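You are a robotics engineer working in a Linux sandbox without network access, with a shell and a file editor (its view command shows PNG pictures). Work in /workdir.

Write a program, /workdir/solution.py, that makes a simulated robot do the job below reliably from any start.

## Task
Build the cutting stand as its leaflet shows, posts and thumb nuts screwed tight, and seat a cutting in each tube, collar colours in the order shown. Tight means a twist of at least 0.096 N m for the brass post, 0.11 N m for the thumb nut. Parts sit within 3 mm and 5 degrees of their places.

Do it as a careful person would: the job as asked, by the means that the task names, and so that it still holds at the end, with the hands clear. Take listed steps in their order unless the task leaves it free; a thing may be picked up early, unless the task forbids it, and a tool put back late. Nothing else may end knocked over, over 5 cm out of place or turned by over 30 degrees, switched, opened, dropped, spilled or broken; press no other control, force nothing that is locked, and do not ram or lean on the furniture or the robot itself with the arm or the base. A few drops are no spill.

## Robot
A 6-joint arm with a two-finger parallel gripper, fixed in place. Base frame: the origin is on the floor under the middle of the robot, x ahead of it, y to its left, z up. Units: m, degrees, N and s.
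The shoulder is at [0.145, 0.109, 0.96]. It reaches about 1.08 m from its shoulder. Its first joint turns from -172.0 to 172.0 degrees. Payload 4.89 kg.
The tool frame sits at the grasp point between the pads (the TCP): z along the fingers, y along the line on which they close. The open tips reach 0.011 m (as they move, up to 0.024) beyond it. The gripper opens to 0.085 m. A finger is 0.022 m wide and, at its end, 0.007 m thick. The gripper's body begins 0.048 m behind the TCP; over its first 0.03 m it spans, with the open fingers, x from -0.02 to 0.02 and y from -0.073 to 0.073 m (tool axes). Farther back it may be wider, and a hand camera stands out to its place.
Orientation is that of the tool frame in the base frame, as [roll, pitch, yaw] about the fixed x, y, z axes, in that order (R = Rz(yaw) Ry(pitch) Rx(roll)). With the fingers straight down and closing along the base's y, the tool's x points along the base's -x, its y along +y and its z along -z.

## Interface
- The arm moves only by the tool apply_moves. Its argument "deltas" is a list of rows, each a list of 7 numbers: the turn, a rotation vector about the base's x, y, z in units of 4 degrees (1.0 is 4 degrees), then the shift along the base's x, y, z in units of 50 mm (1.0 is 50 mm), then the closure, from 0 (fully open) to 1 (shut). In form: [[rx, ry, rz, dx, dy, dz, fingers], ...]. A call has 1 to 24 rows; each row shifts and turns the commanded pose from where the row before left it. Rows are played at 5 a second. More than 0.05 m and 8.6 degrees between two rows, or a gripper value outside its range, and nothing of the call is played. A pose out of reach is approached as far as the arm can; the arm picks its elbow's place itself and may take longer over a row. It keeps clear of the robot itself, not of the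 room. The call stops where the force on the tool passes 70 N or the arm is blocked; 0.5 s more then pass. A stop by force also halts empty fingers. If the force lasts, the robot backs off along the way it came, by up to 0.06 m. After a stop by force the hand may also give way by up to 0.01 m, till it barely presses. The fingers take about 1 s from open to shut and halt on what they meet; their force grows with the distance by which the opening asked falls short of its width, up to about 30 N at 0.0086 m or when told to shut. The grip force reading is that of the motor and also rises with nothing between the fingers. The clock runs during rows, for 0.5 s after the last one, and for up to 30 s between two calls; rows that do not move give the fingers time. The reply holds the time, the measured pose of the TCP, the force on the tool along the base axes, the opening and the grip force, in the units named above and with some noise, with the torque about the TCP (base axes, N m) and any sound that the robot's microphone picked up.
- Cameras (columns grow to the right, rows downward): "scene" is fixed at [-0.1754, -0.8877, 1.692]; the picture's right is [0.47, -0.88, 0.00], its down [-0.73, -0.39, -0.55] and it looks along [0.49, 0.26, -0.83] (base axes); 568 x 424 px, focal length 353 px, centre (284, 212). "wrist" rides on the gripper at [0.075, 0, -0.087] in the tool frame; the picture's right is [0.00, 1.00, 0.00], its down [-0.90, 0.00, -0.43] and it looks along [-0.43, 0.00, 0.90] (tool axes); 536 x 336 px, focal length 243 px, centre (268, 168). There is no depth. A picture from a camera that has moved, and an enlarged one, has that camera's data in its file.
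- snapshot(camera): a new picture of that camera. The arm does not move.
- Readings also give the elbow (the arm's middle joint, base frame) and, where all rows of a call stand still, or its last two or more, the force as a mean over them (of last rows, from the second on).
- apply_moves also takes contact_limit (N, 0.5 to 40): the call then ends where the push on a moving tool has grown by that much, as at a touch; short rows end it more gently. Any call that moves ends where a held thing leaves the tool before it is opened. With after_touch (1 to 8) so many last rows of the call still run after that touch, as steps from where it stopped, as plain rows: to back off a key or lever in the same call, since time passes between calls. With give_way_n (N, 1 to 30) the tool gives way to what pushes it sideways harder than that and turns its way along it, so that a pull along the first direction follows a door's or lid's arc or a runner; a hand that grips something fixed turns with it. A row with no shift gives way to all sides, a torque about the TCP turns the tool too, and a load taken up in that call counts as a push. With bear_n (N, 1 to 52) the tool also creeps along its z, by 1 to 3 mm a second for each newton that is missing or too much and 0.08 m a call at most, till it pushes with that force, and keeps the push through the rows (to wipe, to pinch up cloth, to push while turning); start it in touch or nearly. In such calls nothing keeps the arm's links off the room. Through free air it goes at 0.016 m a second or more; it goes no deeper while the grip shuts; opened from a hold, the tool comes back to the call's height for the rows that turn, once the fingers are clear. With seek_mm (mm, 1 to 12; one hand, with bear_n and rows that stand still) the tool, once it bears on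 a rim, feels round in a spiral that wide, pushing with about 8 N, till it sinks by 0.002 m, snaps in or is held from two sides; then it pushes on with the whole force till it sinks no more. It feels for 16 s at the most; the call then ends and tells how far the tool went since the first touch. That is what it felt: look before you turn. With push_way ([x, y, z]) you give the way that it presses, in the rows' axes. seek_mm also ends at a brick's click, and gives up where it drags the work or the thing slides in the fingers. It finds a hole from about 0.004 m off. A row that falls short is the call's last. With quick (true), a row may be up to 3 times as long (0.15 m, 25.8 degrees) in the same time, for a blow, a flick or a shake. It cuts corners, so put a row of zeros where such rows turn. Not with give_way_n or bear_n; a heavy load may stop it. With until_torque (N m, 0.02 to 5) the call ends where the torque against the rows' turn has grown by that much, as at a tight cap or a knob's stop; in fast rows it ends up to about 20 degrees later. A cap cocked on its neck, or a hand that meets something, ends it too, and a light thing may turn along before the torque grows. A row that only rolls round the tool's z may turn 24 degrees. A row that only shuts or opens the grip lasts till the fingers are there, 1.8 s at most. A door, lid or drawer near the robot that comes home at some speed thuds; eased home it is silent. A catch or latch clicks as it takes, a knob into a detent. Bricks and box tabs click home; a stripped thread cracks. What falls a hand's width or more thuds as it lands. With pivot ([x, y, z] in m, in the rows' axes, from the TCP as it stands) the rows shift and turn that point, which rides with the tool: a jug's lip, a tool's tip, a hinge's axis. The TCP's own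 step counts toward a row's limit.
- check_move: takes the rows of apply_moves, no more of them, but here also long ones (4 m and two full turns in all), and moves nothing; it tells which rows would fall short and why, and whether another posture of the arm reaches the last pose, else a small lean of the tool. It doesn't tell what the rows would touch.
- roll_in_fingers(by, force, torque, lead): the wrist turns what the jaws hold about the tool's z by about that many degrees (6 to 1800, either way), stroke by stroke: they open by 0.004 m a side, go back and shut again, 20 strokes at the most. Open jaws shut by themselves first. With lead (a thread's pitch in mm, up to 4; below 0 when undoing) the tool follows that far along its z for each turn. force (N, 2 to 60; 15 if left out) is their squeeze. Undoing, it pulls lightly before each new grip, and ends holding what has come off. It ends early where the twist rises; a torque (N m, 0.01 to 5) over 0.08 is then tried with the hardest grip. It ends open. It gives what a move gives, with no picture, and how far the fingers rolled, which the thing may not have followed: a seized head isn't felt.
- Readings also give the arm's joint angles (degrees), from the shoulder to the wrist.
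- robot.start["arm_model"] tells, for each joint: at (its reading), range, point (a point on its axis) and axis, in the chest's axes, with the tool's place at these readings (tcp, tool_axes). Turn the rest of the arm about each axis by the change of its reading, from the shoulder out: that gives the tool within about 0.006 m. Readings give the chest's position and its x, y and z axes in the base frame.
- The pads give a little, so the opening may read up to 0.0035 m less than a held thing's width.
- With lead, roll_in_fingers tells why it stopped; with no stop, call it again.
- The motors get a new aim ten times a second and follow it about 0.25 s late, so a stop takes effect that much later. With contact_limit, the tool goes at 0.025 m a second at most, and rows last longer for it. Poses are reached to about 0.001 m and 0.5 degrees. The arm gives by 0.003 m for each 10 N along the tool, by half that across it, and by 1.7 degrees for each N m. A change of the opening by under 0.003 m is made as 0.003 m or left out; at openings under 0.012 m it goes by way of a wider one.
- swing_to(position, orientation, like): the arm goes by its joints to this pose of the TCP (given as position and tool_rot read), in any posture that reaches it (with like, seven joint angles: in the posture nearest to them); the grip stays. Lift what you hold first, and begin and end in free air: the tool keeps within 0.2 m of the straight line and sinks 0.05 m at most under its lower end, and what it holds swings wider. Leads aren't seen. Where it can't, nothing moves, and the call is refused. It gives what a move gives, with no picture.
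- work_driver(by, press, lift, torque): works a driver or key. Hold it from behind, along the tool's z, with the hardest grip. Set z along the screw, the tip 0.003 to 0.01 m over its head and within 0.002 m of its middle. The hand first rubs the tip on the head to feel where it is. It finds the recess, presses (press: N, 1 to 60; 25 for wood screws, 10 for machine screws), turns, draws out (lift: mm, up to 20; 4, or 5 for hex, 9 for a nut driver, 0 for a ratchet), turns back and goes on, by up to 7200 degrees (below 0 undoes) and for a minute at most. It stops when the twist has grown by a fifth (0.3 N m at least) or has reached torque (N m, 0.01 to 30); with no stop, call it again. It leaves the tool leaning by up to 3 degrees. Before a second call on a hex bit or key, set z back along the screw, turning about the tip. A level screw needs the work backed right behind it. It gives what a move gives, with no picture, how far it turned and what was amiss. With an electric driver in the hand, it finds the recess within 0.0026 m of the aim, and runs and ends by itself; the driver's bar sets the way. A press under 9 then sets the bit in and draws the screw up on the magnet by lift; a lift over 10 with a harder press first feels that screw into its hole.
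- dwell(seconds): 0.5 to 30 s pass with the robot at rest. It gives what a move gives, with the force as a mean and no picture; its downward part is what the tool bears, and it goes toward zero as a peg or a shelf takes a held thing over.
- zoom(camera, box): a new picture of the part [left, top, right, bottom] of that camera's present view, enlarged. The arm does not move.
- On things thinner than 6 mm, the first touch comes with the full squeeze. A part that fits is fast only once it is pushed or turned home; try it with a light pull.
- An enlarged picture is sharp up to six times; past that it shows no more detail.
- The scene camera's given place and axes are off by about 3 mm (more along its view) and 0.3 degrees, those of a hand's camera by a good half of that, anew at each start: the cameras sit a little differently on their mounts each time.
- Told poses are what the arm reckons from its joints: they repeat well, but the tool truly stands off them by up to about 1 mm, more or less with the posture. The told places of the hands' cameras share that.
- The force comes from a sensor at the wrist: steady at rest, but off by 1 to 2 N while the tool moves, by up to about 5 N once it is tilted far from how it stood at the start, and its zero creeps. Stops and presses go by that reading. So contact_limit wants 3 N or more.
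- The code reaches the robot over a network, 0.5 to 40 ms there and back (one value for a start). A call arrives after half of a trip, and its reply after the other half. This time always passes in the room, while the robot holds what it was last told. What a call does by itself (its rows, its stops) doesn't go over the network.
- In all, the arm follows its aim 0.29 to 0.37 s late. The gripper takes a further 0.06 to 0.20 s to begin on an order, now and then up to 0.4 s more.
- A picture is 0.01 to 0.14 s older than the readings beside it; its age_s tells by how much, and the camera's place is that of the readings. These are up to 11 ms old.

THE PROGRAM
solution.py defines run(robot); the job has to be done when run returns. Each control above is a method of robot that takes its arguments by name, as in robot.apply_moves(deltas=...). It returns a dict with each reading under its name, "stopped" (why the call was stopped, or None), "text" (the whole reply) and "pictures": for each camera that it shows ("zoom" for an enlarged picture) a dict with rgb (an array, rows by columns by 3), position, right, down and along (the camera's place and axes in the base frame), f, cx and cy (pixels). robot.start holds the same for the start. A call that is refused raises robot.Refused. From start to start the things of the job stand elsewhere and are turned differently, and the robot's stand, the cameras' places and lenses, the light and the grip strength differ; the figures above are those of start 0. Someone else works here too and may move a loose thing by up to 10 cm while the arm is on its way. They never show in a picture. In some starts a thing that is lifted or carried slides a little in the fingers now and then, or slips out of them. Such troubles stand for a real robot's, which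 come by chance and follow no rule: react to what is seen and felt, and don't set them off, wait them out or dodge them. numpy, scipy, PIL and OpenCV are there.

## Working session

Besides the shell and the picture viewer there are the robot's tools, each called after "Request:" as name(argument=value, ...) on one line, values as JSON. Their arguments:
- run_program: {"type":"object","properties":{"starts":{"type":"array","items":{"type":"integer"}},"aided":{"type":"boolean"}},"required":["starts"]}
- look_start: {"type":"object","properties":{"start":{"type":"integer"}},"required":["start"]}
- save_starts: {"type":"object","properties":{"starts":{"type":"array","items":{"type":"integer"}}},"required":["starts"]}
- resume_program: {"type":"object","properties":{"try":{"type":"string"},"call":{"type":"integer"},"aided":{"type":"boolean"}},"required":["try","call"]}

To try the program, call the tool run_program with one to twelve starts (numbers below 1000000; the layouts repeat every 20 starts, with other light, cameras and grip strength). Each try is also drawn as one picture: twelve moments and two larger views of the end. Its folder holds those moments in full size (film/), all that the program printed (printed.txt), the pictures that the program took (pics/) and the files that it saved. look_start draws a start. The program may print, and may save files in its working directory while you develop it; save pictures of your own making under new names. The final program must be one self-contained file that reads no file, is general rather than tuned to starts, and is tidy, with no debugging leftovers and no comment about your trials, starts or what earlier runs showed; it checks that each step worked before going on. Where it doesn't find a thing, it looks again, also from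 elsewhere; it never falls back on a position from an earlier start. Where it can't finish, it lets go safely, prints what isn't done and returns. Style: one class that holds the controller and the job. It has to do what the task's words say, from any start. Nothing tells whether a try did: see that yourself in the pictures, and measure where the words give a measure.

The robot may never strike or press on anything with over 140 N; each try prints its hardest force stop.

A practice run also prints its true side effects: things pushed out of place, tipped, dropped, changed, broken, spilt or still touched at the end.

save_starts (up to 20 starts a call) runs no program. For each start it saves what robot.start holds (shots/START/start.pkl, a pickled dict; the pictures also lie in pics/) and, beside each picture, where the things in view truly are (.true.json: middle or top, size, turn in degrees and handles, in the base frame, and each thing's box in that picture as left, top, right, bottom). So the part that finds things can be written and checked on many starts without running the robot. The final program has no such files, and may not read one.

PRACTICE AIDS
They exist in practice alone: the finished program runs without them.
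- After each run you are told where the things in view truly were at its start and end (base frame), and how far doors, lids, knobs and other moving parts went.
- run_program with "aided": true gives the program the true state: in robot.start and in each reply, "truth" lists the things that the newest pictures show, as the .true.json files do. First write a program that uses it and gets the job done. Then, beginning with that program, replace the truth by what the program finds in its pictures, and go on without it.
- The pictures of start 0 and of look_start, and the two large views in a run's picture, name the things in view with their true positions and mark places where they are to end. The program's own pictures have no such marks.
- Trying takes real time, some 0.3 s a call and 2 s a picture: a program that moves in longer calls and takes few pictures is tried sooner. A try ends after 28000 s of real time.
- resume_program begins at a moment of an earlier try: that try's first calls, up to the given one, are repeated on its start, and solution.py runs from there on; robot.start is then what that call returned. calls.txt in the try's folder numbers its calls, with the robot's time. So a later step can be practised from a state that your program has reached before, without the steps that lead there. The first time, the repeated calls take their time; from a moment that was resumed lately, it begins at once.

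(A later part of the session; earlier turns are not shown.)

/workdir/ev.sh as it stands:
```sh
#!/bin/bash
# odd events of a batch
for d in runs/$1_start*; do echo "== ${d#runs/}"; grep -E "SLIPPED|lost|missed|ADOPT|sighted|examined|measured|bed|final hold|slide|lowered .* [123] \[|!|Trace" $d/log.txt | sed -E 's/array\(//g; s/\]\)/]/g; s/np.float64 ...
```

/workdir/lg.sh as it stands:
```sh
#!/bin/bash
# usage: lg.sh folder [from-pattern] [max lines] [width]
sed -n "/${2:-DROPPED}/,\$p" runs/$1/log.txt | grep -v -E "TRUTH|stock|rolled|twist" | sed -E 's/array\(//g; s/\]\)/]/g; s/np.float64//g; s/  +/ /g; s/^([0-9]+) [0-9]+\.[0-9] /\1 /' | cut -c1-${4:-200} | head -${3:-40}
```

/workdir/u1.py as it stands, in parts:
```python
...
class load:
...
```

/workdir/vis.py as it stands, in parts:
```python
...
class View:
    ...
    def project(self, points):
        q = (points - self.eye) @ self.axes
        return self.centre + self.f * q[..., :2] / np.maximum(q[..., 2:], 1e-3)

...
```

Request:
run_program(starts=[152,153,154,155,156,157,158,159,140,141,142,143], aided=true)

```text
start 152: the program ran to its end; ended at 1187 s after 427 calls; force stops 0; side effects: none; picture: runs/034_start152/film.png
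truly, at the start (base frame, m): stand base middle [0.416, -0.627, 0.767], turned -136.0 degrees; tube rail middle [0.124, -0.838, 0.788], turned -45.0 degrees; glass tube middle [0.46, -0.306, 0.826], turned -132.0 degrees; pothos cutting middle [0.672, -0.348, 0.844], turned -42.0 degrees; glass tube middle [0.506, -0.347, 0.826], turned -132.0 degrees; inch plant cutting middle [0.534, -0.223, 0.843], turned -42.0 degrees; glass tube middle [0.552, -0.389, 0.826], turned -132.0 degrees; mint cutting middle [0.718, -0.389, 0.839], turned -42.0 degrees; glass tube middle [0.598, -0.43, 0.826], turned -132.0 degrees; coleus cutting middle [0.58, -0.265, 0.842], turned -42.0 degrees; glass tube middle [0.644, -0.472, 0.826], turned -132.0 degrees; pilea cutting middle [0.627, -0.305, 0.84], turned -42.0 degrees; brass post middle [0.191, -0.714, 0.819], turned -135.0 degrees; brass post middle [0.255, -0.778, 0.819], turned -135.0 degrees; thumb nut middle [0.119, -0.723, 0.782], turned -135.0 degrees; thumb nut middle [0.182, -0.786, 0.782], turned -135.0 degrees
truly, at the end (base frame, m): stand base middle [0.416, -0.626, 0.767], turned -136.0 degrees; tube rail middle [0.416, -0.626, 0.848], turned -136.0 degrees; glass tube middle [0.488, -0.558, 0.816], turned 129.0 degrees; pothos cutting middle [0.489, -0.558, 0.864], turned -136.0 degrees; glass tube middle [0.452, -0.592, 0.816], turned 130.0 degrees; inch plant cutting middle [0.453, -0.593, 0.863], turned -136.0 degrees; glass tube middle [0.416, -0.627, 0.816], turned 130.0 degrees; mint cutting middle [0.417, -0.627, 0.859], turned -136.0 degrees; glass tube middle [0.38, -0.662, 0.816], turned 131.0 degrees; coleus cutting middle [0.381, -0.662, 0.862], turned -136.0 degrees; glass tube middle [0.344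, -0.696, 0.816], turned 131.0 degrees; pilea cutting middle [0.347, -0.698, 0.86], turned -136.0 degrees; brass post middle [0.517, -0.528, 0.818], turned -101.0 degrees; brass post middle [0.314, -0.724, 0.818], turned -105.0 degrees; thumb nut middle [0.517, -0.528, 0.862], turned -98.0 degrees; thumb nut middle [0.314, -0.724, 0.862], turned -100.0 degrees
The stand is built and the five cuttings are seated.
426 calls 1186.7 s 55 cpu

start 153: the program ran to its end; ended at 1737 s after 519 calls; force stops 0; side effects: none; picture: runs/034_start153/film.png
truly, at the start (base frame, m): stand base middle [0.4, -0.677, 0.767], turned -134.0 degrees; tube rail middle [0.113, -0.908, 0.788], turned -45.0 degrees; glass tube middle [0.459, -0.386, 0.826], turned -130.0 degrees; pothos cutting middle [0.672, -0.422, 0.844], turned -40.0 degrees; glass tube middle [0.506, -0.426, 0.826], turned -130.0 degrees; inch plant cutting middle [0.531, -0.301, 0.843], turned -40.0 degrees; glass tube middle [0.553, -0.466, 0.826], turned -130.0 degrees; mint cutting middle [0.719, -0.462, 0.839], turned -40.0 degrees; glass tube middle [0.6, -0.507, 0.826], turned -130.0 degrees; coleus cutting middle [0.578, -0.342, 0.842], turned -40.0 degrees; glass tube middle [0.648, -0.547, 0.826], turned -130.0 degrees; pilea cutting middle [0.626, -0.38, 0.84], turned -40.0 degrees; brass post middle [0.18, -0.784, 0.819], turned -135.0 degrees; brass post middle [0.243, -0.847, 0.819], turned -135.0 degrees; thumb nut middle [0.107, -0.793, 0.782], turned -135.0 degrees; thumb nut middle [0.171, -0.856, 0.782], turned -135.0 degrees
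truly, at the end (base frame, m): stand base middle [0.4, -0.677, 0.767], turned -133.0 degrees; tube rail middle [0.401, -0.677, 0.848], turned -133.0 degrees; glass tube middle [0.469, -0.604, 0.816], turned 140.0 degrees; pothos cutting middle [0.673, -0.421, 0.844], turned -40.0 degrees; glass tube middle [0.435, -0.641, 0.816], turned 140.0 degrees; inch plant cutting middle [0.531, -0.301, 0.843], turned -40.0 degrees; glass tube middle [0.401, -0.677, 0.816], turned 139.0 degrees; mint cutting middle [0.72, -0.462, 0.839], turned -40.0 degrees; glass tube middle [0.608, -0.497, 0.837], turned -118.0 degrees; coleus cutting middle [0.578, -0.341, 0.842], turned -40.0 degrees; glass tube middle [0.648, -0.546, 0.826], turned -130.0 degrees; pilea cutting middle [0.627, -0.379, 0.84], turned -40.0 degrees; brass post middle [0.497, -0.574, 0.818], turned -96.0 degrees; brass post middle [0.303, -0.779, 0.818], turned -100.0 degrees; thumb nut middle [0.497, -0.574, 0.862], turned -98.0 degrees; thumb nut middle [0.303, -0.779, 0.862], turned -105.0 degrees
Not finished: the tube at +50 mm does not go into its place. Not done: tube at +50 mm, tube at +100 mm, yellow cutting at -100 mm, white cutting at -50 mm, red cutting at +0 mm, blue cutting at +50 mm, orange cutting at +100 mm.
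518 calls 1736.6 s 101 cpu

start 154: the program ran to its end; ended at 1170 s after 448 calls; force stops 0; side effects: none; picture: runs/034_start154/film.png
truly, at the start (base frame, m): stand base middle [0.413, -0.676, 0.767], turned -3.0 degrees; tube rail middle [0.124, -0.909, 0.788], turned -45.0 degrees; glass tube middle [0.478, -0.367, 0.826], turned -136.0 degrees; pothos cutting middle [0.687, -0.423, 0.844], turned -46.0 degrees; glass tube middle [0.521, -0.411, 0.826], turned -136.0 degrees; inch plant cutting middle [0.558, -0.289, 0.843], turned -46.0 degrees; glass tube middle [0.564, -0.456, 0.826], turned -136.0 degrees; mint cutting middle [0.73, -0.468, 0.839], turned -46.0 degrees; glass tube middle [0.608, -0.5, 0.826], turned -136.0 degrees; coleus cutting middle [0.601, -0.334, 0.842], turned -46.0 degrees; glass tube middle [0.651, -0.545, 0.826], turned -136.0 degrees; pilea cutting middle [0.646, -0.377, 0.84], turned -46.0 degrees; brass post middle [0.191, -0.785, 0.819], turned -135.0 degrees; brass post middle [0.255, -0.849, 0.819], turned -135.0 degrees; thumb nut middle [0.119, -0.793, 0.782], turned -135.0 degrees; thumb nut middle [0.182, -0.857, 0.782], turned -135.0 degrees
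truly, at the end (base frame, m): stand base middle [0.413, -0.676, 0.767], turned -2.0 degrees; tube rail middle [0.412, -0.676, 0.848], turned -2.0 degrees; glass tube middle [0.313, -0.672, 0.816], turned -102.0 degrees; pothos cutting middle [0.312, -0.673, 0.864], turned 170.0 degrees; glass tube middle [0.362, -0.674, 0.817], turned -97.0 degrees; inch plant cutting middle [0.362, -0.675, 0.863], turned 165.0 degrees; glass tube middle [0.412, -0.677, 0.816], turned -101.0 degrees; mint cutting middle [0.413, -0.677, 0.859], turned -167.0 degrees; glass tube middle [0.462, -0.679, 0.817], turned -96.0 degrees; coleus cutting middle [0.462, -0.68, 0.862], turned 171.0 degrees; glass tube middle [0.512, -0.681, 0.817], turned -95.0 degrees; pilea cutting middle [0.512, -0.684, 0.86], turned 177.0 degrees; brass post middle [0.272, -0.67, 0.818], turned -56.0 degrees; thumb nut middle [0.272, -0.67, 0.862], turned -60.0 degrees; thumb nut middle [0.554, -0.683, 0.862], turned 24.0 degrees; cutting stand leaflet middle [0.594, -0.862, 0.883], turned -135.0 degrees
The stand is built and the five cuttings are seated.
447 calls 1169.8 s 60 cpu

start 155: the program ran to its end; ended at 1096 s after 413 calls; force stops 0; side effects: none; picture: runs/034_start155/film.png
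truly, at the start (base frame, m): stand base middle [0.322, -0.704, 0.767], turned -95.0 degrees; tube rail middle [0.018, -0.944, 0.788], turned -45.0 degrees; glass tube middle [0.351, -0.398, 0.826], turned -134.0 degrees; pothos cutting middle [0.562, -0.446, 0.844], turned -44.0 degrees; glass tube middle [0.396, -0.44, 0.826], turned -134.0 degrees; inch plant cutting middle [0.428, -0.317, 0.843], turned -44.0 degrees; glass tube middle [0.441, -0.483, 0.826], turned -134.0 degrees; mint cutting middle [0.607, -0.489, 0.839], turned -44.0 degrees; glass tube middle [0.486, -0.526, 0.826], turned -134.0 degrees; coleus cutting middle [0.473, -0.36, 0.842], turned -44.0 degrees; glass tube middle [0.531, -0.569, 0.826], turned -134.0 degrees; pilea cutting middle [0.519, -0.401, 0.84], turned -44.0 degrees; brass post middle [0.085, -0.82, 0.819], turned -135.0 degrees; brass post middle [0.148, -0.884, 0.819], turned -135.0 degrees; thumb nut middle [0.013, -0.829, 0.782], turned -135.0 degrees; thumb nut middle [0.076, -0.892, 0.782], turned -135.0 degrees
truly, at the end (base frame, m): stand base middle [0.322, -0.704, 0.767], turned -95.0 degrees; tube rail middle [0.323, -0.703, 0.848], turned -95.0 degrees; glass tube middle [0.33, -0.603, 0.816], turned -174.0 degrees; pothos cutting middle [0.33, -0.604, 0.864], turned -95.0 degrees; glass tube middle [0.326, -0.654, 0.817], turned -175.0 degrees; inch plant cutting middle [0.327, -0.653, 0.863], turned -95.0 degrees; glass tube middle [0.322, -0.703, 0.816], turned -176.0 degrees; mint cutting middle [0.322, -0.704, 0.859], turned -95.0 degrees; glass tube middle [0.318, -0.753, 0.817], turned -177.0 degrees; coleus cutting middle [0.319, -0.753, 0.862], turned -95.0 degrees; glass tube middle [0.314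, -0.803, 0.816], turned -180.0 degrees; pilea cutting middle [0.317, -0.803, 0.86], turned -95.0 degrees; brass post middle [0.333, -0.563, 0.818], turned -50.0 degrees; brass post middle [0.31, -0.844, 0.818], turned -56.0 degrees; thumb nut middle [0.333, -0.563, 0.862], turned -44.0 degrees; thumb nut middle [0.31, -0.844, 0.862], turned -51.0 degrees
The stand is built and the five cuttings are seated.
412 calls 1096.0 s 48 cpu

start 156: the program ran to its end; ended at 1194 s after 466 calls; force stops 0; side effects: none; picture: runs/034_start156/film.png
truly, at the start (base frame, m): stand base middle [0.426, -0.545, 0.767], turned -133.0 degrees; tube rail middle [0.124, -0.767, 0.788], turned -45.0 degrees; glass tube middle [0.467, -0.248, 0.826], turned -135.0 degrees; pothos cutting middle [0.677, -0.301, 0.844], turned -45.0 degrees; glass tube middle [0.511, -0.292, 0.826], turned -135.0 degrees; inch plant cutting middle [0.546, -0.17, 0.843], turned -45.0 degrees; glass tube middle [0.555, -0.336, 0.826], turned -135.0 degrees; mint cutting middle [0.721, -0.345, 0.839], turned -45.0 degrees; glass tube middle [0.599, -0.38, 0.826], turned -135.0 degrees; coleus cutting middle [0.59, -0.214, 0.842], turned -45.0 degrees; glass tube middle [0.643, -0.424, 0.826], turned -135.0 degrees; pilea cutting middle [0.635, -0.256, 0.84], turned -45.0 degrees; brass post middle [0.191, -0.643, 0.819], turned -135.0 degrees; brass post middle [0.255, -0.707, 0.819], turned -135.0 degrees; thumb nut middle [0.119, -0.652, 0.782], turned -135.0 degrees; thumb nut middle [0.182, -0.716, 0.782], turned -135.0 degrees
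truly, at the end (base frame, m): stand base middle [0.426, -0.545, 0.767], turned -133.0 degrees; tube rail middle [0.425, -0.544, 0.848], turned -133.0 degrees; glass tube middle [0.493, -0.471, 0.816], turned 124.0 degrees; pothos cutting middle [0.494, -0.472, 0.864], turned -133.0 degrees; glass tube middle [0.459, -0.508, 0.816], turned 126.0 degrees; inch plant cutting middle [0.46, -0.509, 0.863], turned -139.0 degrees; glass tube middle [0.426, -0.545, 0.816], turned 126.0 degrees; mint cutting middle [0.427, -0.545, 0.859], turned -133.0 degrees; glass tube middle [0.392, -0.582, 0.816], turned 139.0 degrees; coleus cutting middle [0.393, -0.582, 0.862], turned -126.0 degrees; glass tube middle [0.358, -0.619, 0.817], turned 128.0 degrees; pilea cutting middle [0.361, -0.62, 0.86], turned -127.0 degrees; brass post middle [0.522, -0.441, 0.818], turned -99.0 degrees; brass post middle [0.331, -0.648, 0.818], turned -103.0 degrees; thumb nut middle [0.522, -0.441, 0.862], turned -97.0 degrees; thumb nut middle [0.331, -0.648, 0.862], turned -98.0 degrees
The stand is built and the five cuttings are seated.
465 calls 1194.3 s 52 cpu

start 157: the program ran to its end; ended at 1152 s after 438 calls; force stops 0; side effects: none; picture: runs/034_start157/film.png
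truly, at the start (base frame, m): stand base middle [0.335, -0.535, 0.767], turned -140.0 degrees; tube rail middle [0.042, -0.767, 0.788], turned -44.0 degrees; glass tube middle [0.4, -0.245, 0.826], turned -135.0 degrees; pothos cutting middle [0.61, -0.3, 0.844], turned -45.0 degrees; glass tube middle [0.444, -0.29, 0.826], turned -135.0 degrees; inch plant cutting middle [0.479, -0.167, 0.843], turned -45.0 degrees; glass tube middle [0.487, -0.334, 0.826], turned -135.0 degrees; mint cutting middle [0.653, -0.344, 0.839], turned -45.0 degrees; glass tube middle [0.531, -0.378, 0.826], turned -135.0 degrees; coleus cutting middle [0.523, -0.211, 0.842], turned -45.0 degrees; glass tube middle [0.575, -0.422, 0.826], turned -135.0 degrees; pilea cutting middle [0.568, -0.254, 0.84], turned -45.0 degrees; brass post middle [0.107, -0.643, 0.819], turned -134.0 degrees; brass post middle [0.172, -0.706, 0.819], turned -134.0 degrees; thumb nut middle [0.035, -0.652, 0.782], turned -134.0 degrees; thumb nut middle [0.1, -0.715, 0.782], turned -134.0 degrees
truly, at the end (base frame, m): stand base middle [0.335, -0.535, 0.767], turned -140.0 degrees; tube rail middle [0.336, -0.535, 0.848], turned -140.0 degrees; glass tube middle [0.413, -0.471, 0.816], turned 120.0 degrees; pothos cutting middle [0.413, -0.472, 0.864], turned -140.0 degrees; glass tube middle [0.375, -0.503, 0.816], turned 121.0 degrees; inch plant cutting middle [0.375, -0.504, 0.863], turned -140.0 degrees; glass tube middle [0.336, -0.535, 0.817], turned 121.0 degrees; mint cutting middle [0.336, -0.536, 0.859], turned -140.0 degrees; glass tube middle [0.297, -0.568, 0.816], turned 123.0 degrees; coleus cutting middle [0.298, -0.568, 0.862], turned -140.0 degrees; glass tube middle [0.259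, -0.6, 0.816], turned 123.0 degrees; pilea cutting middle [0.261, -0.602, 0.86], turned -134.0 degrees; brass post middle [0.227, -0.625, 0.818], turned -103.0 degrees; thumb nut middle [0.227, -0.625, 0.862], turned -104.0 degrees; cutting stand leaflet middle [0.481, -0.742, 0.883], turned -136.0 degrees; rail tray middle [0.084, -0.724, 0.766], turned -134.0 degrees
The stand is built and the five cuttings are seated.
437 calls 1152.0 s 50 cpu

start 158: the program ran to its end; ended at 1191 s after 423 calls; force stops 0; side effects: none; picture: runs/034_start158/film.png
truly, at the start (base frame, m): stand base middle [0.341, -0.543, 0.767], turned -147.0 degrees; tube rail middle [0.053, -0.767, 0.788], turned -45.0 degrees; glass tube middle [0.393, -0.241, 0.826], turned -133.0 degrees; pothos cutting middle [0.605, -0.286, 0.844], turned -43.0 degrees; glass tube middle [0.439, -0.283, 0.826], turned -133.0 degrees; inch plant cutting middle [0.468, -0.16, 0.843], turned -43.0 degrees; glass tube middle [0.484, -0.325, 0.826], turned -133.0 degrees; mint cutting middle [0.65, -0.328, 0.839], turned -43.0 degrees; glass tube middle [0.53, -0.367, 0.826], turned -133.0 degrees; coleus cutting middle [0.514, -0.202, 0.842], turned -43.0 degrees; glass tube middle [0.575, -0.409, 0.826], turned -133.0 degrees; pilea cutting middle [0.561, -0.242, 0.84], turned -43.0 degrees; brass post middle [0.12, -0.643, 0.819], turned -135.0 degrees; brass post middle [0.184, -0.707, 0.819], turned -135.0 degrees; thumb nut middle [0.048, -0.652, 0.782], turned -135.0 degrees; thumb nut middle [0.112, -0.716, 0.782], turned -135.0 degrees
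truly, at the end (base frame, m): stand base middle [0.341, -0.543, 0.767], turned -147.0 degrees; tube rail middle [0.342, -0.543, 0.848], turned -147.0 degrees; glass tube middle [0.425, -0.489, 0.816], turned 116.0 degrees; pothos cutting middle [0.426, -0.489, 0.864], turned -147.0 degrees; glass tube middle [0.383, -0.516, 0.816], turned 116.0 degrees; inch plant cutting middle [0.384, -0.517, 0.863], turned -147.0 degrees; glass tube middle [0.341, -0.543, 0.817], turned 117.0 degrees; mint cutting middle [0.342, -0.543, 0.859], turned -147.0 degrees; glass tube middle [0.3, -0.571, 0.816], turned 117.0 degrees; coleus cutting middle [0.3, -0.571, 0.862], turned -148.0 degrees; glass tube middle [0.257, -0.598, 0.816], turned 117.0 degrees; pilea cutting middle [0.259, -0.6, 0.86], turned -148.0 degrees; brass post middle [0.459, -0.466, 0.818], turned -108.0 degrees; brass post middle [0.223, -0.62, 0.818], turned -113.0 degrees; thumb nut middle [0.459, -0.466, 0.862], turned -113.0 degrees; thumb nut middle [0.223, -0.62, 0.862], turned -128.0 degrees
The stand is built and the five cuttings are seated.
422 calls 1191.4 s 51 cpu

start 159: the program ran to its end; ended at 1263 s after 458 calls; force stops 0; side effects: none; picture: runs/034_start159/film.png
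truly, at the start (base frame, m): stand base middle [0.397, -0.805, 0.767], turned -119.0 degrees; tube rail middle [0.088, -1.015, 0.788], turned -45.0 degrees; glass tube middle [0.431, -0.459, 0.826], turned -135.0 degrees; pothos cutting middle [0.641, -0.512, 0.844], turned -45.0 degrees; glass tube middle [0.475, -0.503, 0.826], turned -135.0 degrees; inch plant cutting middle [0.509, -0.38, 0.843], turned -45.0 degrees; glass tube middle [0.519, -0.546, 0.826], turned -135.0 degrees; mint cutting middle [0.685, -0.555, 0.839], turned -45.0 degrees; glass tube middle [0.562, -0.59, 0.826], turned -135.0 degrees; coleus cutting middle [0.553, -0.424, 0.842], turned -45.0 degrees; glass tube middle [0.606, -0.634, 0.826], turned -135.0 degrees; pilea cutting middle [0.598, -0.466, 0.84], turned -45.0 degrees; brass post middle [0.156, -0.891, 0.819], turned -135.0 degrees; brass post middle [0.219, -0.955, 0.819], turned -135.0 degrees; thumb nut middle [0.083, -0.899, 0.782], turned -135.0 degrees; thumb nut middle [0.147, -0.963, 0.782], turned -135.0 degrees
truly, at the end (base frame, m): stand base middle [0.366, -0.774, 0.767], turned -133.0 degrees; tube rail middle [0.367, -0.773, 0.848], turned -132.0 degrees; glass tube middle [0.434, -0.7, 0.816], turned 144.0 degrees; pothos cutting middle [0.434, -0.701, 0.864], turned -133.0 degrees; glass tube middle [0.4, -0.737, 0.816], turned 143.0 degrees; inch plant cutting middle [0.402, -0.738, 0.863], turned -132.0 degrees; glass tube middle [0.367, -0.774, 0.816], turned 146.0 degrees; mint cutting middle [0.367, -0.774, 0.859], turned -132.0 degrees; glass tube middle [0.333, -0.81, 0.816], turned 143.0 degrees; coleus cutting middle [0.333, -0.811, 0.862], turned -139.0 degrees; glass tube middle [0.299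, -0.847, 0.816], turned -129.0 degrees; pilea cutting middle [0.301, -0.849, 0.86], turned -133.0 degrees; brass post middle [0.462, -0.67, 0.818], turned -93.0 degrees; brass post middle [0.27, -0.877, 0.818], turned -97.0 degrees; thumb nut middle [0.462, -0.67, 0.862], turned -86.0 degrees; thumb nut middle [0.27, -0.877, 0.862], turned -98.0 degrees
The stand is built and the five cuttings are seated.
457 calls 1262.7 s 91 cpu

start 140: the program ran to its end; ended at 545 s after 158 calls; force stops 0; side effects: none; picture: runs/034_start140/film.png
truly, at the start (base frame, m): stand base middle [0.382, -0.711, 0.767], turned -134.0 degrees; tube rail middle [0.074, -0.941, 0.788], turned -45.0 degrees; glass tube middle [0.44, -0.412, 0.826], turned -135.0 degrees; pothos cutting middle [0.65, -0.464, 0.844], turned -45.0 degrees; glass tube middle [0.484, -0.455, 0.826], turned -135.0 degrees; inch plant cutting middle [0.518, -0.333, 0.843], turned -45.0 degrees; glass tube middle [0.528, -0.499, 0.826], turned -135.0 degrees; mint cutting middle [0.694, -0.508, 0.839], turned -45.0 degrees; glass tube middle [0.572, -0.543, 0.826], turned -135.0 degrees; coleus cutting middle [0.562, -0.377, 0.842], turned -45.0 degrees; glass tube middle [0.616, -0.586, 0.826], turned -135.0 degrees; pilea cutting middle [0.608, -0.419, 0.84], turned -45.0 degrees; brass post middle [0.141, -0.817, 0.819], turned -135.0 degrees; brass post middle [0.205, -0.881, 0.819], turned -135.0 degrees; thumb nut middle [0.069, -0.826, 0.782], turned -135.0 degrees; thumb nut middle [0.133, -0.889, 0.782], turned -135.0 degrees
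truly, at the end (base frame, m): stand base middle [0.381, -0.71, 0.767], turned -134.0 degrees; tube rail middle [0.074, -0.941, 0.788], turned -45.0 degrees; glass tube middle [0.44, -0.412, 0.826], turned -135.0 degrees; pothos cutting middle [0.65, -0.464, 0.844], turned -45.0 degrees; glass tube middle [0.484, -0.455, 0.826], turned -135.0 degrees; inch plant cutting middle [0.518, -0.333, 0.843], turned -45.0 degrees; glass tube middle [0.528, -0.499, 0.826], turned -135.0 degrees; mint cutting middle [0.694, -0.508, 0.839], turned -45.0 degrees; glass tube middle [0.572, -0.543, 0.826], turned -135.0 degrees; coleus cutting middle [0.562, -0.377, 0.842], turned -45.0 degrees; glass tube middle [0.616, -0.586, 0.826], turned -135.0 degrees; pilea cutting middle [0.608, -0.419, 0.84], turned -45.0 degrees; brass post middle [0.48, -0.609, 0.818], turned -90.0 degrees; brass post middle [0.347, -0.667, 0.773], turned -155.0 degrees; thumb nut middle [0.069, -0.826, 0.782], turned -135.0 degrees; thumb nut middle [0.133, -0.889, 0.782], turned -135.0 degrees
Not finished: the post at +141 mm could not be picked up. Not done: post at +141 mm, rail at +0 mm, thumb nut at -141 mm, thumb nut at +141 mm, tube at -100 mm, tube at -50 mm, tube at +0 mm, tube at +50 mm, tube at +100 mm, yellow cutting at -100 mm, white cutting at -50 mm, red cutting at +0 mm, blue cutting at +50 mm, orange cutting at +100 mm.
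157 calls 544.9 s 255 cpu

start 141: the program ran to its end; ended at 1232 s after 456 calls; force stops 0; side effects: none; picture: runs/034_start141/film.png
truly, at the start (base frame, m): stand base middle [0.32, -0.685, 0.767], turned -64.0 degrees; tube rail middle [0.088, -0.873, 0.788], turned -45.0 degrees; glass tube middle [0.425, -0.343, 0.826], turned -134.0 degrees; pothos cutting middle [0.636, -0.391, 0.844], turned -44.0 degrees; glass tube middle [0.47, -0.386, 0.826], turned -134.0 degrees; inch plant cutting middle [0.502, -0.262, 0.843], turned -44.0 degrees; glass tube middle [0.514, -0.429, 0.826], turned -134.0 degrees; mint cutting middle [0.681, -0.434, 0.839], turned -44.0 degrees; glass tube middle [0.559, -0.471, 0.826], turned -134.0 degrees; coleus cutting middle [0.546, -0.305, 0.842], turned -44.0 degrees; glass tube middle [0.604, -0.514, 0.826], turned -134.0 degrees; pilea cutting middle [0.593, -0.347, 0.84], turned -44.0 degrees; brass post middle [0.156, -0.75, 0.819], turned -135.0 degrees; brass post middle [0.219, -0.813, 0.819], turned -135.0 degrees; thumb nut middle [0.083, -0.758, 0.782], turned -135.0 degrees; thumb nut middle [0.147, -0.822, 0.782], turned -135.0 degrees
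truly, at the end (base frame, m): stand base middle [0.321, -0.685, 0.767], turned -64.0 degrees; tube rail middle [0.319, -0.684, 0.848], turned -64.0 degrees; glass tube middle [0.277, -0.595, 0.817], turned -157.0 degrees; pothos cutting middle [0.276, -0.595, 0.864], turned 112.0 degrees; glass tube middle [0.299, -0.64, 0.817], turned -155.0 degrees; inch plant cutting middle [0.298, -0.641, 0.863], turned 116.0 degrees; glass tube middle [0.319, -0.685, 0.816], turned -154.0 degrees; mint cutting middle [0.319, -0.685, 0.859], turned 116.0 degrees; glass tube middle [0.342, -0.729, 0.817], turned -154.0 degrees; coleus cutting middle [0.341, -0.73, 0.862], turned 111.0 degrees; glass tube middle [0.363, -0.775, 0.816], turned -154.0 degrees; pilea cutting middle [0.36, -0.777, 0.86], turned 116.0 degrees; brass post middle [0.259, -0.558, 0.818], turned -27.0 degrees; brass post middle [0.382, -0.812, 0.818], turned -27.0 degrees; thumb nut middle [0.382, -0.812, 0.862], turned -18.0 degrees; thumb nut middle [0.259, -0.558, 0.862], turned -34.0 degrees
The stand is built and the five cuttings are seated.
455 calls 1231.7 s 82 cpu

start 142: the program ran to its end; ended at 1111 s after 434 calls; force stops 0; side effects: none; picture: runs/034_start142/film.png
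truly, at the start (base frame, m): stand base middle [0.374, -0.739, 0.767], turned -123.0 degrees; tube rail middle [0.053, -0.909, 0.788], turned -45.0 degrees; glass tube middle [0.373, -0.39, 0.826], turned -132.0 degrees; pothos cutting middle [0.586, -0.432, 0.844], turned -42.0 degrees; glass tube middle [0.419, -0.431, 0.826], turned -132.0 degrees; inch plant cutting middle [0.447, -0.307, 0.843], turned -42.0 degrees; glass tube middle [0.465, -0.473, 0.826], turned -132.0 degrees; mint cutting middle [0.632, -0.473, 0.839], turned -42.0 degrees; glass tube middle [0.512, -0.514, 0.826], turned -132.0 degrees; coleus cutting middle [0.493, -0.349, 0.842], turned -42.0 degrees; glass tube middle [0.558, -0.556, 0.826], turned -132.0 degrees; pilea cutting middle [0.541, -0.389, 0.84], turned -42.0 degrees; brass post middle [0.12, -0.785, 0.819], turned -135.0 degrees; brass post middle [0.184, -0.849, 0.819], turned -135.0 degrees; thumb nut middle [0.048, -0.793, 0.782], turned -135.0 degrees; thumb nut middle [0.112, -0.857, 0.782], turned -135.0 degrees
truly, at the end (base frame, m): stand base middle [0.373, -0.739, 0.767], turned -123.0 degrees; tube rail middle [0.374, -0.738, 0.848], turned -123.0 degrees; glass tube middle [0.43, -0.655, 0.816], turned 159.0 degrees; pothos cutting middle [0.43, -0.656, 0.864], turned -123.0 degrees; glass tube middle [0.402, -0.697, 0.816], turned 155.0 degrees; inch plant cutting middle [0.403, -0.698, 0.863], turned -123.0 degrees; glass tube middle [0.374, -0.738, 0.816], turned 154.0 degrees; mint cutting middle [0.374, -0.739, 0.859], turned -116.0 degrees; glass tube middle [0.347, -0.781, 0.816], turned 158.0 degrees; coleus cutting middle [0.348, -0.781, 0.862], turned -125.0 degrees; glass tube middle [0.319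, -0.822, 0.817], turned 163.0 degrees; pilea cutting middle [0.322, -0.824, 0.86], turned -125.0 degrees; brass post middle [0.451, -0.621, 0.818], turned -82.0 degrees; brass post middle [0.296, -0.857, 0.818], turned -87.0 degrees; thumb nut middle [0.451, -0.621, 0.862], turned -72.0 degrees; thumb nut middle [0.296, -0.857, 0.862], turned -82.0 degrees
The stand is built and the five cuttings are seated.
433 calls 1110.6 s 50 cpu

start 143: the program ran to its end; ended at 1121 s after 409 calls; force stops 0; side effects: none; picture: runs/034_start143/film.png
truly, at the start (base frame, m): stand base middle [0.332, -0.605, 0.767], turned 102.0 degrees; tube rail middle [0.018, -0.873, 0.788], turned -45.0 degrees; glass tube middle [0.356, -0.335, 0.826], turned -132.0 degrees; pothos cutting middle [0.569, -0.377, 0.844], turned -42.0 degrees; glass tube middle [0.403, -0.376, 0.826], turned -132.0 degrees; inch plant cutting middle [0.431, -0.252, 0.843], turned -42.0 degrees; glass tube middle [0.449, -0.418, 0.826], turned -132.0 degrees; mint cutting middle [0.615, -0.418, 0.839], turned -42.0 degrees; glass tube middle [0.495, -0.459, 0.826], turned -132.0 degrees; coleus cutting middle [0.477, -0.294, 0.842], turned -42.0 degrees; glass tube middle [0.541, -0.501, 0.826], turned -132.0 degrees; pilea cutting middle [0.524, -0.334, 0.84], turned -42.0 degrees; brass post middle [0.085, -0.75, 0.819], turned -135.0 degrees; brass post middle [0.148, -0.813, 0.819], turned -135.0 degrees; thumb nut middle [0.013, -0.758, 0.782], turned -135.0 degrees; thumb nut middle [0.076, -0.822, 0.782], turned -135.0 degrees
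truly, at the end (base frame, m): stand base middle [0.333, -0.605, 0.767], turned 102.0 degrees; tube rail middle [0.333, -0.606, 0.848], turned -77.0 degrees; glass tube middle [0.354, -0.702, 0.816], turned -157.0 degrees; pothos cutting middle [0.354, -0.702, 0.864], turned -87.0 degrees; glass tube middle [0.344, -0.654, 0.816], turned -162.0 degrees; inch plant cutting middle [0.345, -0.654, 0.863], turned -78.0 degrees; glass tube middle [0.332, -0.606, 0.816], turned -160.0 degrees; mint cutting middle [0.333, -0.605, 0.859], turned -78.0 degrees; glass tube middle [0.322, -0.556, 0.816], turned -163.0 degrees; coleus cutting middle [0.323, -0.556, 0.862], turned -78.0 degrees; glass tube middle [0.31, -0.507, 0.816], turned -163.0 degrees; pilea cutting middle [0.313, -0.507, 0.86], turned -78.0 degrees; brass post middle [0.363, -0.742, 0.818], turned -32.0 degrees; brass post middle [0.302, -0.467, 0.818], turned -39.0 degrees; thumb nut middle [0.363, -0.742, 0.862], turned -31.0 degrees; thumb nut middle [0.302, -0.467, 0.862], turned -27.0 degrees
The stand is built and the five cuttings are seated.
408 calls 1120.8 s 42 cpu
```

```bash
cd /workdir && ./ev.sh 034 150 6; echo; ./lg.sh 034_start140 "SLIPPED" 60 220
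```

```text
== 034_start140
 ! 74 apply_moves {'stopped': 'stopped in row 13: the held thing left the tool; the commanded pose is', 'heard': 'thud'} [0.3866, -0.7151, 0.9994] [-0
74 SLIPPED post [ 0.3866 -0.7151 0.9994]
76 lost post 0.000
76 SLIPPED post [ 0.3866 -0.7152 0.9992]
84 sighted []
104 sighted []
== 034_start141
140 lowered thumb nut 1 [0.0004 0.0001 0.0079] [0.4, -0.1, 1.1] True
214 lowered tube 1 [-0.0007 0.0003 0.0046] [0.4, 0.6, -0.1] True
 ! 230 apply_moves {'stopped': 'stopped in row 4: the held thing left the tool; the commanded pose is '} [0.4694, -0.3852, 1.005] [0.2, 0.1, 0.1] 0.0
230 SLIPPED tube [ 0.4694 -0.3852 1.005 ]
232 lost tube 0.000
232 SLIPPED tube [ 0.4695 -0.3852 1.005 ]
== 034_start142
196 held tube 0.537 0.690 [-0.3 0. -3.8] 0.000 ADOPT [ 0.429 -0.6555 0.8757] yaw -71.9 tilt 0.4 ERR [ 0.3 -0.6 -3.2] tyaw 159.0 ttilt 1 w 0.0265
 ! 282 apply_moves {'stopped': 'stopped in row 5: the held thing left the tool; the commanded pose is '} [0.5575, -0.5552, 1.004] [0.1, 0.0, 0.2] 0.0
282 SLIPPED tube [ 0.5575 -0.5552 1.004 ]
284 lost tube 0.000
284 SLIPPED tube [ 0.5575 -0.5552 1.0039]
== 034_start143
== 034_start152
287 lowered tube 1 [0. 0.0001 0.0001] [-0.9, 0.0, 0.5] True
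== 034_start153
 ! 159 apply_moves {'stopped': 'stopped in row 6: the held thing left the tool; the commanded pose is ', 'heard': 'thud'} [0.2048, -0.8311, 0.9682] [0
159 SLIPPED thumb nut [ 0.2048 -0.8311 0.9682]
161 lost thumb nut 0.000
161 SLIPPED thumb nut [ 0.2046 -0.8311 0.9682]
169 sighted [((0.99), [ 0.171, -0.857, 0.772], 3), ((0.8), [ 0.171, -0.862, 0.773], 25), ((0.42), [ 0.37 , -1.089, 0.753], 38)]
177 examined thumb nut 0.778 [ 0.1718 -0.8573 0.7726] yaw 0.0 tilt 1.9 ERR [-0.2 -0. -1.4] tyaw -143.0 ttilt 0
== 034_start154
170 lowered thumb nut 1 [-0. 0.0003 0.0078] [-0.1, -0.1, 0.7] True
200 lowered tube 1 [-0.0013 -0.0004 0. ] [-4.1, 0.2, 1.1] True
223 lowered tube 1 [-0.0007 0.0005 0. ] [-0.1, 0.5, 1.7] True
268 lowered tube 1 [-0.0009 -0.0003 0.0001] [-0.8, 0.5, 0.8] True
290 lowered tube 1 [-0.0005 -0.0002 0.0003] [-0.6, 0.1, 1.8] True
355 held cutting 0.276 0.537 [ 1.2 0.2 -6.8] 0.000 ADOPT [ 0.4133 -0.6758 1.0006] yaw 178.1 tilt 0.6 ERR [ 0.3 0.2 -7.6] tyaw -166.0 ttilt 1 w 0.0204
== 034_start155
== 034_start156
 ! 105 apply_moves {'stopped': 'stopped in row 3: the held thing left the tool; the commanded pose is '} [0.1236, -0.7667, 0.8312] [-0.3, 0.3, 0.0] 0.
105 SLIPPED rail [ 0.1236 -0.7667 0.8312]
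107 lost rail 0.000
107 SLIPPED rail [ 0.1236 -0.7667 0.8311]
130 lowered rail 1 [ 0.0003 -0.0007 0.0056] [0.2, -0.3, 1.2] True
 ! 131 apply_moves {'stopped': 'stopped in row 3: it sank and bears again, or is held from two sides; ', 'the tool went since the first touch': '[-0.0
== 034_start157
== 034_start158
76 held post 0.724 0.852 [-0.4 0.4 2.8] -0.000 ADOPT [ 0.184 -0.7062 0.8045] yaw 0.0 tilt 0.2 ERR [ 1. 0.1 -0. ] tyaw -135.0 ttilt 0 w 0.0178
84 lowered post 1 [ 0.0004 -0.0001 0.0058] [0.2, 0.9, 0.7] True
== 034_start159
34 slide -0.067 0.003 [ 0.3973 -0.8051 0.773 ] yaw -119.1 tilt 0.0 [ 0.3667 -0.772 0.773 ] yaw -135.1 tilt 0.0
51 measured 2 [ 0.3667 -0.7743 0.773 ] yaw -132.7 tilt 0.0 ERR [ 0.7 -0.3 1. ] tyaw -133.0 ttilt 0
 ! 99 apply_moves {} REACH [0.288, -0.8743, 0.8844] [-0.5, 0.1, -0.1] 0.032

74 SLIPPED post [ 0.3866 -0.7151 0.9994]
74 STATE 1 slipped
76 lost post 0.000
76 SLIPPED post [ 0.3866 -0.7152 0.9992]
76 STATE 1 slipped
84 sighted []
104 sighted []
114 sighted []
126 close post
126 sighted [((0.66), [ 0.309, -0.993, 0.823], 107), ((0.57), [ 0.351, -1.077, 0.781], 76), ((0.57), [ 0.701, -0.533, 0.779], 1)]
132 examined post
138 examined post
146 examined post
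156 TROUBLE Traceback (most recent call last):
 File "solution.py", line 1623, in work
 self.build()
 ~~~~~~~~~~^^
 File "solution.py", line 1602, in build
 self.build_in(step)
 ~~~~~~~~~~~~~^^^^^^
 File "solution.py", line 1669, in build_in
 super().build_in(step)
 ~~~~~~~~~~~~~~~~^^^^^^
 File "solution.py", line 1581, in build_in
 self.fetch(step)
 ~~~~~~~~~~^^^^^^
 File "solution.py", line 1675, in fetch
 super().fetch(step)
 ~~~~~~~~~~~~~^^^^^^
 File "solution.py", line 1190, in fetch
 raise Unfinished(f"the {title(step)} could not be picked up")
<run_path>.Unfinished: the post at +141 mm could not be picked up
```

```bash
cd /workdir && n=$(grep -n "STATE 8" runs/034_start153/log.txt | head -1 | cut -d: -f1); tail -n +$n runs/034_start153/log.txt | grep -v TRUTH | sed -E 's/array\(//g; s/\]\)/]/g; s/np.float64//g; s/  +/ /g' | cut -c1-200 | head -60
```

```text
281 STATE 8 
283 1008.9 close tube 0.783 [ 0.6 -0.5064 0.772 ] yaw 0.0 tilt 0.0 ERR [ 0. 0.6 -1.5] tyaw -130.0 ttilt 0
285 1011.9 over tube 0.666 [ 0.6002 -0.5062 0.772 ] yaw 0.0 tilt 0.0 ERR [ 0.2 0.8 -1.5] tyaw -130.0 ttilt 0
289 1017.0 grip tube 0.027 40.700 [0.6, 0.8, 0.6]
 ! 290 apply_moves {'stopped': 'stopped in row 5: the held thing left the tool; the commanded pose is '} [0.6003, -0.5058, 1.0036] [1.9, 0.4, -0.3] 0.0
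290 1018.3 SLIPPED tube [ 0.6003 -0.5058 1.0036]
290 STATE 8 slipped
292 1019.6 lost tube 0.000
292 1019.6 SLIPPED tube [ 0.6005 -0.5057 1.0036]
292 STATE 8 slipped
294 1022.2 close tube
302 1036.5 sighted [((0.73), [ 0.594, -0.505, 0.774], 16), ((0.58), [ 0.49 , -0.578, 0.878], 86), ((0.57), [ 0.751, -0.441, 0.87 ], 132), ((0.53), [ 0.605, -0.519, 0.751], 14)]
310 1063.4 examined tube 0.637 [ 0.5993 -0.5056 0.7725] yaw -0.8 tilt 13.5 ERR [ 1.5 2.6 -3.5] tyaw -119.0 ttilt 17
310 1063.4 final hold tube 0.000
317 1084.3 grip tube 0.027 41.500 [0.0, 1.0, 0.0]
320 1092.9 stand 0.829 [ 0.4004 -0.6765 0.77 ] yaw -133.4 tilt 0.0 ERR [ 0.4 0.5 -2. ] tyaw -133.0 ttilt 0
321 1092.9 held tube 0.521 0.526 [-0.5 -0.2 3.3] -0.000 - [ 0.3778 -0.6547 0.9375] yaw -43.3 tilt 13.0 ERR [-2.3 0.9 4.4] tyaw 150.0 ttilt 16 w 0.0268
323 1097.2 held tube 0.666 0.669 [ 0.0736 -0.2926 -0.27 ] -0.000 - [ 0.3647 -0.7128 0.8741] yaw -133.4 tilt 0.3 ERR [-2.6 0.6 4.2] tyaw 59.0 ttilt 3 w 0.0268
326 1100.7 lowered tube 0 [-0.0001 -0.0003 0.0882] [0.3, -0.2, 0.3] True
327 1101.8 lowered tube 1 [ 0.0001 -0.0002 0.0882] [0.9, 0.3, 1.2] True
 ! 328 apply_moves {'the tool went since the first touch': '[0.0005, -0.0024, -0.0013]'} [0.3674, -0.7136, 0.9677] [1.1, 1.0, 7.2] 0.0268
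328 1119.1 lowered tube 2 [ 0.0002 -0.0026 0.087 ] [1.1, 1.0, 7.2] True
 ! 329 apply_moves {'the tool went since the first touch': '[0.0028, -0.0043, -0.0008]'} [0.3701, -0.7176, 0.967] [-0.8, 4.3, 8.0] 0.0268
329 1136.0 lowered tube 3 [ 0.0029 -0.0066 0.0863] [-0.8, 4.3, 8.0] True
334 1143.2 measured 2 [ 0.4003 -0.6762 0.77 ] yaw -133.3 tilt 0.0 ERR [ 0.3 0.8 -2. ] tyaw -133.0 ttilt 0
336 1145.0 stand 0.833 [ 0.4007 -0.6768 0.77 ] yaw -133.4 tilt 0.0 ERR [ 0.7 0.2 -2. ] tyaw -133.0 ttilt 0
337 1145.0 held tube 0.521 0.507 [-0. -0.1 -1. ] 0.000 - [ 0.3774 -0.6544 0.9377] yaw -42.9 tilt 13.3 ERR [-4.2 0.3 3.2] tyaw 151.0 ttilt 19 w 0.0264
339 1149.3 held tube 0.611 0.653 [-0.2 -0.5 -1. ] -0.000 - [ 0.3655 -0.7128 0.8749] yaw -133.4 tilt 0.3 ERR [-4.2 0.3 3.7] tyaw 60.0 ttilt 5 w 0.0264
344 1154.4 lowered tube 0 [-0.0008 0.0002 0.0888] [1.0, 0.6, 0.5] True
345 1155.5 lowered tube 1 [-0.0005 0.0002 0.0888] [0.5, -0.2, 1.2] True
 ! 346 apply_moves {'the tool went since the first touch': '[0.0027, -0.0017, -0.0006]'} [0.3701, -0.7121, 0.9691] [0.7, 2.2, 6.0] 0.0264
346 1172.8 lowered tube 2 [ 0.0021 -0.0015 0.0884] [0.7, 2.2, 6.0] True
 ! 347 apply_moves {'the tool went since the first touch': '[0.005, 0.0, -0.0004]'} [0.3752, -0.7122, 0.9685] [-2.1, 4.6, 8.7] 0.0268
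347 1189.7 lowered tube 3 [ 0.0072 -0.0016 0.0878] [-2.1, 4.6, 8.7] True
352 1197.1 measured 2 [ 0.4002 -0.676 0.77 ] yaw -133.4 tilt 0.0 ERR [ 0.2 1. -2. ] tyaw -133.0 ttilt 0
354 1198.9 stand 0.826 [ 0.4005 -0.6765 0.77 ] yaw -133.4 tilt 0.0 ERR [ 0.5 0.5 -2. ] tyaw -133.0 ttilt 0
355 1198.9 held tube 0.479 0.497 [-0.1 0.2 2.7] -0.000 - [ 0.3777 -0.6539 0.9389] yaw -43.4 tilt 13.2 ERR [-4. 0.6 5. ] tyaw 151.0 ttilt 19 w 0.0268
357 1203.0 held tube 0.605 0.597 [-0. -0.5 0.5] 0.000 - [ 0.3652 -0.7128 0.8736] yaw -132.8 tilt 0.3 ERR [-4. -0.1 5. ] tyaw 61.0 ttilt 5 w 0.0268
359 1205.5 lowered tube 0 [-0.0004 -0.0005 0.0872] [0.9, -0.2, 1.1] True
360 1206.6 lowered tube 1 [-0.0006 -0.0007 0.0871] [1.1, 0.1, 1.5] True
 ! 361 apply_moves {'the tool went since the first touch': '[0.0021, -0.0018, -0.0006]'} [0.3696, -0.7126, 0.9671] [1.4, 0.0, 6.2] 0.0264
361 1223.9 lowered tube 2 [ 0.0018 -0.0023 0.0864] [1.4, 0.0, 6.2] True
 ! 362 apply_moves {'the tool went since the first touch': '[0.0054, 0.0024, 0.0002]'} [0.3749, -0.7103, 0.9675] [-1.8, 2.8, 7.8] 0.0268
362 1240.8 lowered tube 3 [0.0071 0. 0.0868] [-1.8, 2.8, 7.8] True
367 1248.4 measured 2 [ 0.4 -0.6762 0.77 ] yaw -133.3 tilt 0.0 ERR [ 0. 0.8 -2. ] tyaw -133.0 ttilt 0
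369 1250.4 stand 0.809 [ 0.4005 -0.6766 0.77 ] yaw -133.3 tilt 0.0 ERR [ 0.5 0.4 -2. ] tyaw -133.0 ttilt 0
370 1250.4 held tube 0.453 0.567 [-0.1 0.4 3.3] 0.000 - [ 0.3781 -0.6545 0.9377] yaw -43.0 tilt 13.0 ERR [-4.5 0.5 6.2] tyaw 151.0 ttilt 19 w 0.0264
372 1254.7 held tube 0.557 0.579 [-2. -0.6 2.8] 0.000 - [ 0.3655 -0.7132 0.8736] yaw -133.0 tilt 0.2 ERR [-4. 0.4 6.1] tyaw 61.0 ttilt 6 w 0.0264
375 1258.1 lowered tube 0 [-0.0002 0.0001 0.086 ] [0.6, 0.8, 0.3] True
376 1259.3 lowered tube 1 [-0.0001 0.0002 0.086 ] [0.6, 0.1, 0.8] True
 ! 377 apply_moves {'the tool went since the first touch': '[0.0011, -0.0018, -0.0005]'} [0.3685, -0.7122, 0.9662] [3.2, 0.7, 7.2] 0.0268
377 1276.6 lowered tube 2 [ 0.0009 -0.0017 0.0855] [3.2, 0.7, 7.2] True
 ! 378 apply_moves {'the tool went since the first touch': '[0.0037, -0.0032, -0.0004]'} [0.3717, -0.7152, 0.9659] [-0.9, 4.4, 6.5] 0.0268
378 1293.5 lowered tube 3 [ 0.0041 -0.0047 0.0852] [-0.9, 4.4, 6.5] True
383 1300.6 measured 2 [ 0.4001 -0.676 0.77 ] yaw -133.3 tilt 0.0 ERR [ 0.1 1. -2. ] tyaw -133.0 ttilt 0
385 1302.4 stand 0.824 [ 0.4005 -0.6767 0.77 ] yaw -133.4 tilt 0.0 ERR [ 0.5 0.3 -2. ] tyaw -133.0 ttilt 0
386 1302.4 held tube 0.418 0.505 [-0.1 -0.4 3.1] 0.000 - [ 0.3772 -0.6544 0.9376] yaw -43.1 tilt 13.3 ERR [-5.5 0.3 7.3] tyaw 151.0 ttilt 21 w 0.0268
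388 1306.7 held tube 0.461 0.486 [-0. -0.5 0.8] -0.000 - [ 0.3661 -0.7127 0.8735] yaw -133.2 tilt 0.2 ERR [-4.6 0.2 7.2] tyaw 61.0 ttilt 7 w 0.0268
390 1309.3 lowered tube 0 [ 0. -0.0004 0.085 ] [0.9, 0.9, 0.6] True
391 1310.5 lowered tube 1 [-0.0002 -0.0005 0.085 ] [1.0, 0.1, 0.7] True
```

```bash
cd /workdir && cat u1.py; grep TRUTH runs/034_start140/log.txt | grep -o "('brass post[^)]*)"; ls runs/034_start140/pics | head -50
```

```text
exec(open('vis.py').read()+open('job.py').read()+open('hooks.py').read())
from geo import grid as montage
class load:
    def __init__(s, folder):
        E = pickle.load(open(f'runs/{folder}/views.pkl','rb')); s.m = Pose(*E[-1]['mount']); s.E = {e['n']: e for e in E}; s.white = E[-1].get('white'); s.ns = list(s.E)
    def __getitem__(s, n):
        e = s.E[n]; v = View(e['pic'], Pose(*e['hand']), s.m, e['w']); v.truth = e['truth']; v.n = n; return v
    def values(s):
        return (s[n] for n in s.E)
def draw(v,shape=None,poses=(),scale=1,col=(0,255,0)):
    im=cv2.resize(v.rgb.copy(),None,fx=scale,fy=scale,interpolation=cv2.INTER_CUBIC)
    for q in poses:
        s=shape
        if not isinstance(q,Pose): s,q=q
        for u in v.project(outline(s,*q,v.eye)[0]):
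            if np.all(np.abs(u)<5000):cv2.circle(im,tuple(int(a) for a in ((u+0.5)*scale-0.5)*16),12,col,-1,cv2.LINE_AA,4)
    return im
('brass post', [0.48, -0.609, 0.818], -90.0, 0)
('brass post', [0.347, -0.667, 0.773], -155.0, 117)
000_scene.json
000_scene.png
000_wrist.json
000_wrist.png
003_zoom.json
003_zoom.png
006_zoom.json
006_zoom.png
008_zoom.json
008_zoom.png
011_zoom.json
011_zoom.png
013_zoom.json
013_zoom.png
017_zoom.json
017_zoom.png
019_zoom.json
019_zoom.png
022_zoom.json
022_zoom.png
024_zoom.json
024_zoom.png
027_zoom.json
027_zoom.png
029_zoom.json
029_zoom.png
032_zoom.json
032_zoom.png
036_zoom.json
036_zoom.png
039_zoom.json
039_zoom.png
041_zoom.json
041_zoom.png
044_zoom.json
044_zoom.png
046_zoom.json
046_zoom.png
057_zoom.json
057_zoom.png
059_zoom.json
059_zoom.png
060_zoom.json
060_zoom.png
063_zoom.json
063_zoom.png
077_zoom.json
077_zoom.png
079_zoom.json
079_zoom.png
```

```bash
cd /workdir && cat > w1.py <<'EOF'
exec(open('u1.py').read())
L = load('034_start140'); print(L.ns)
ns = [n for n in L.ns if 77 <= n <= 84]
ims = []
c = np.array([0.347, -0.667, 0.773])
for n in ns:
    v = L[n]; u = v.project(c).astype(int)
    im = cv2.copyMakeBorder(v.rgb, 60, 60, 80, 80, 0)[u[1]:u[1]+120, u[0]:u[0]+160]
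    ims.append(cv2.resize(im, None, fx=3, fy=3, interpolation=cv2.INTER_CUBIC))
L = load('034_start153')
for n in (321, 323):
    ims.append(cv2.resize(L[n].rgb, (480, 360)))
montage(ims, 3, 'm.png')
EOF
python w1.py
```

```text
[3, 5, 7, 9, 11, 14, 16, 18, 20, 22, 24, 26, 29, 31, 33, 35, 37, 46, 48, 49, 51, 62, 64, 66, 73, 76, 78, 80, 82, 84, 86, 88, 90, 92, 94, 96, 98, 100, 102, 104, 106, 108, 110, 112, 114, 116, 118, 120, 122, 124, 126, 128, 130, 132, 134, 136, 138, 140, 142, 144, 146, 148, 150, 152, 154, 156]
```

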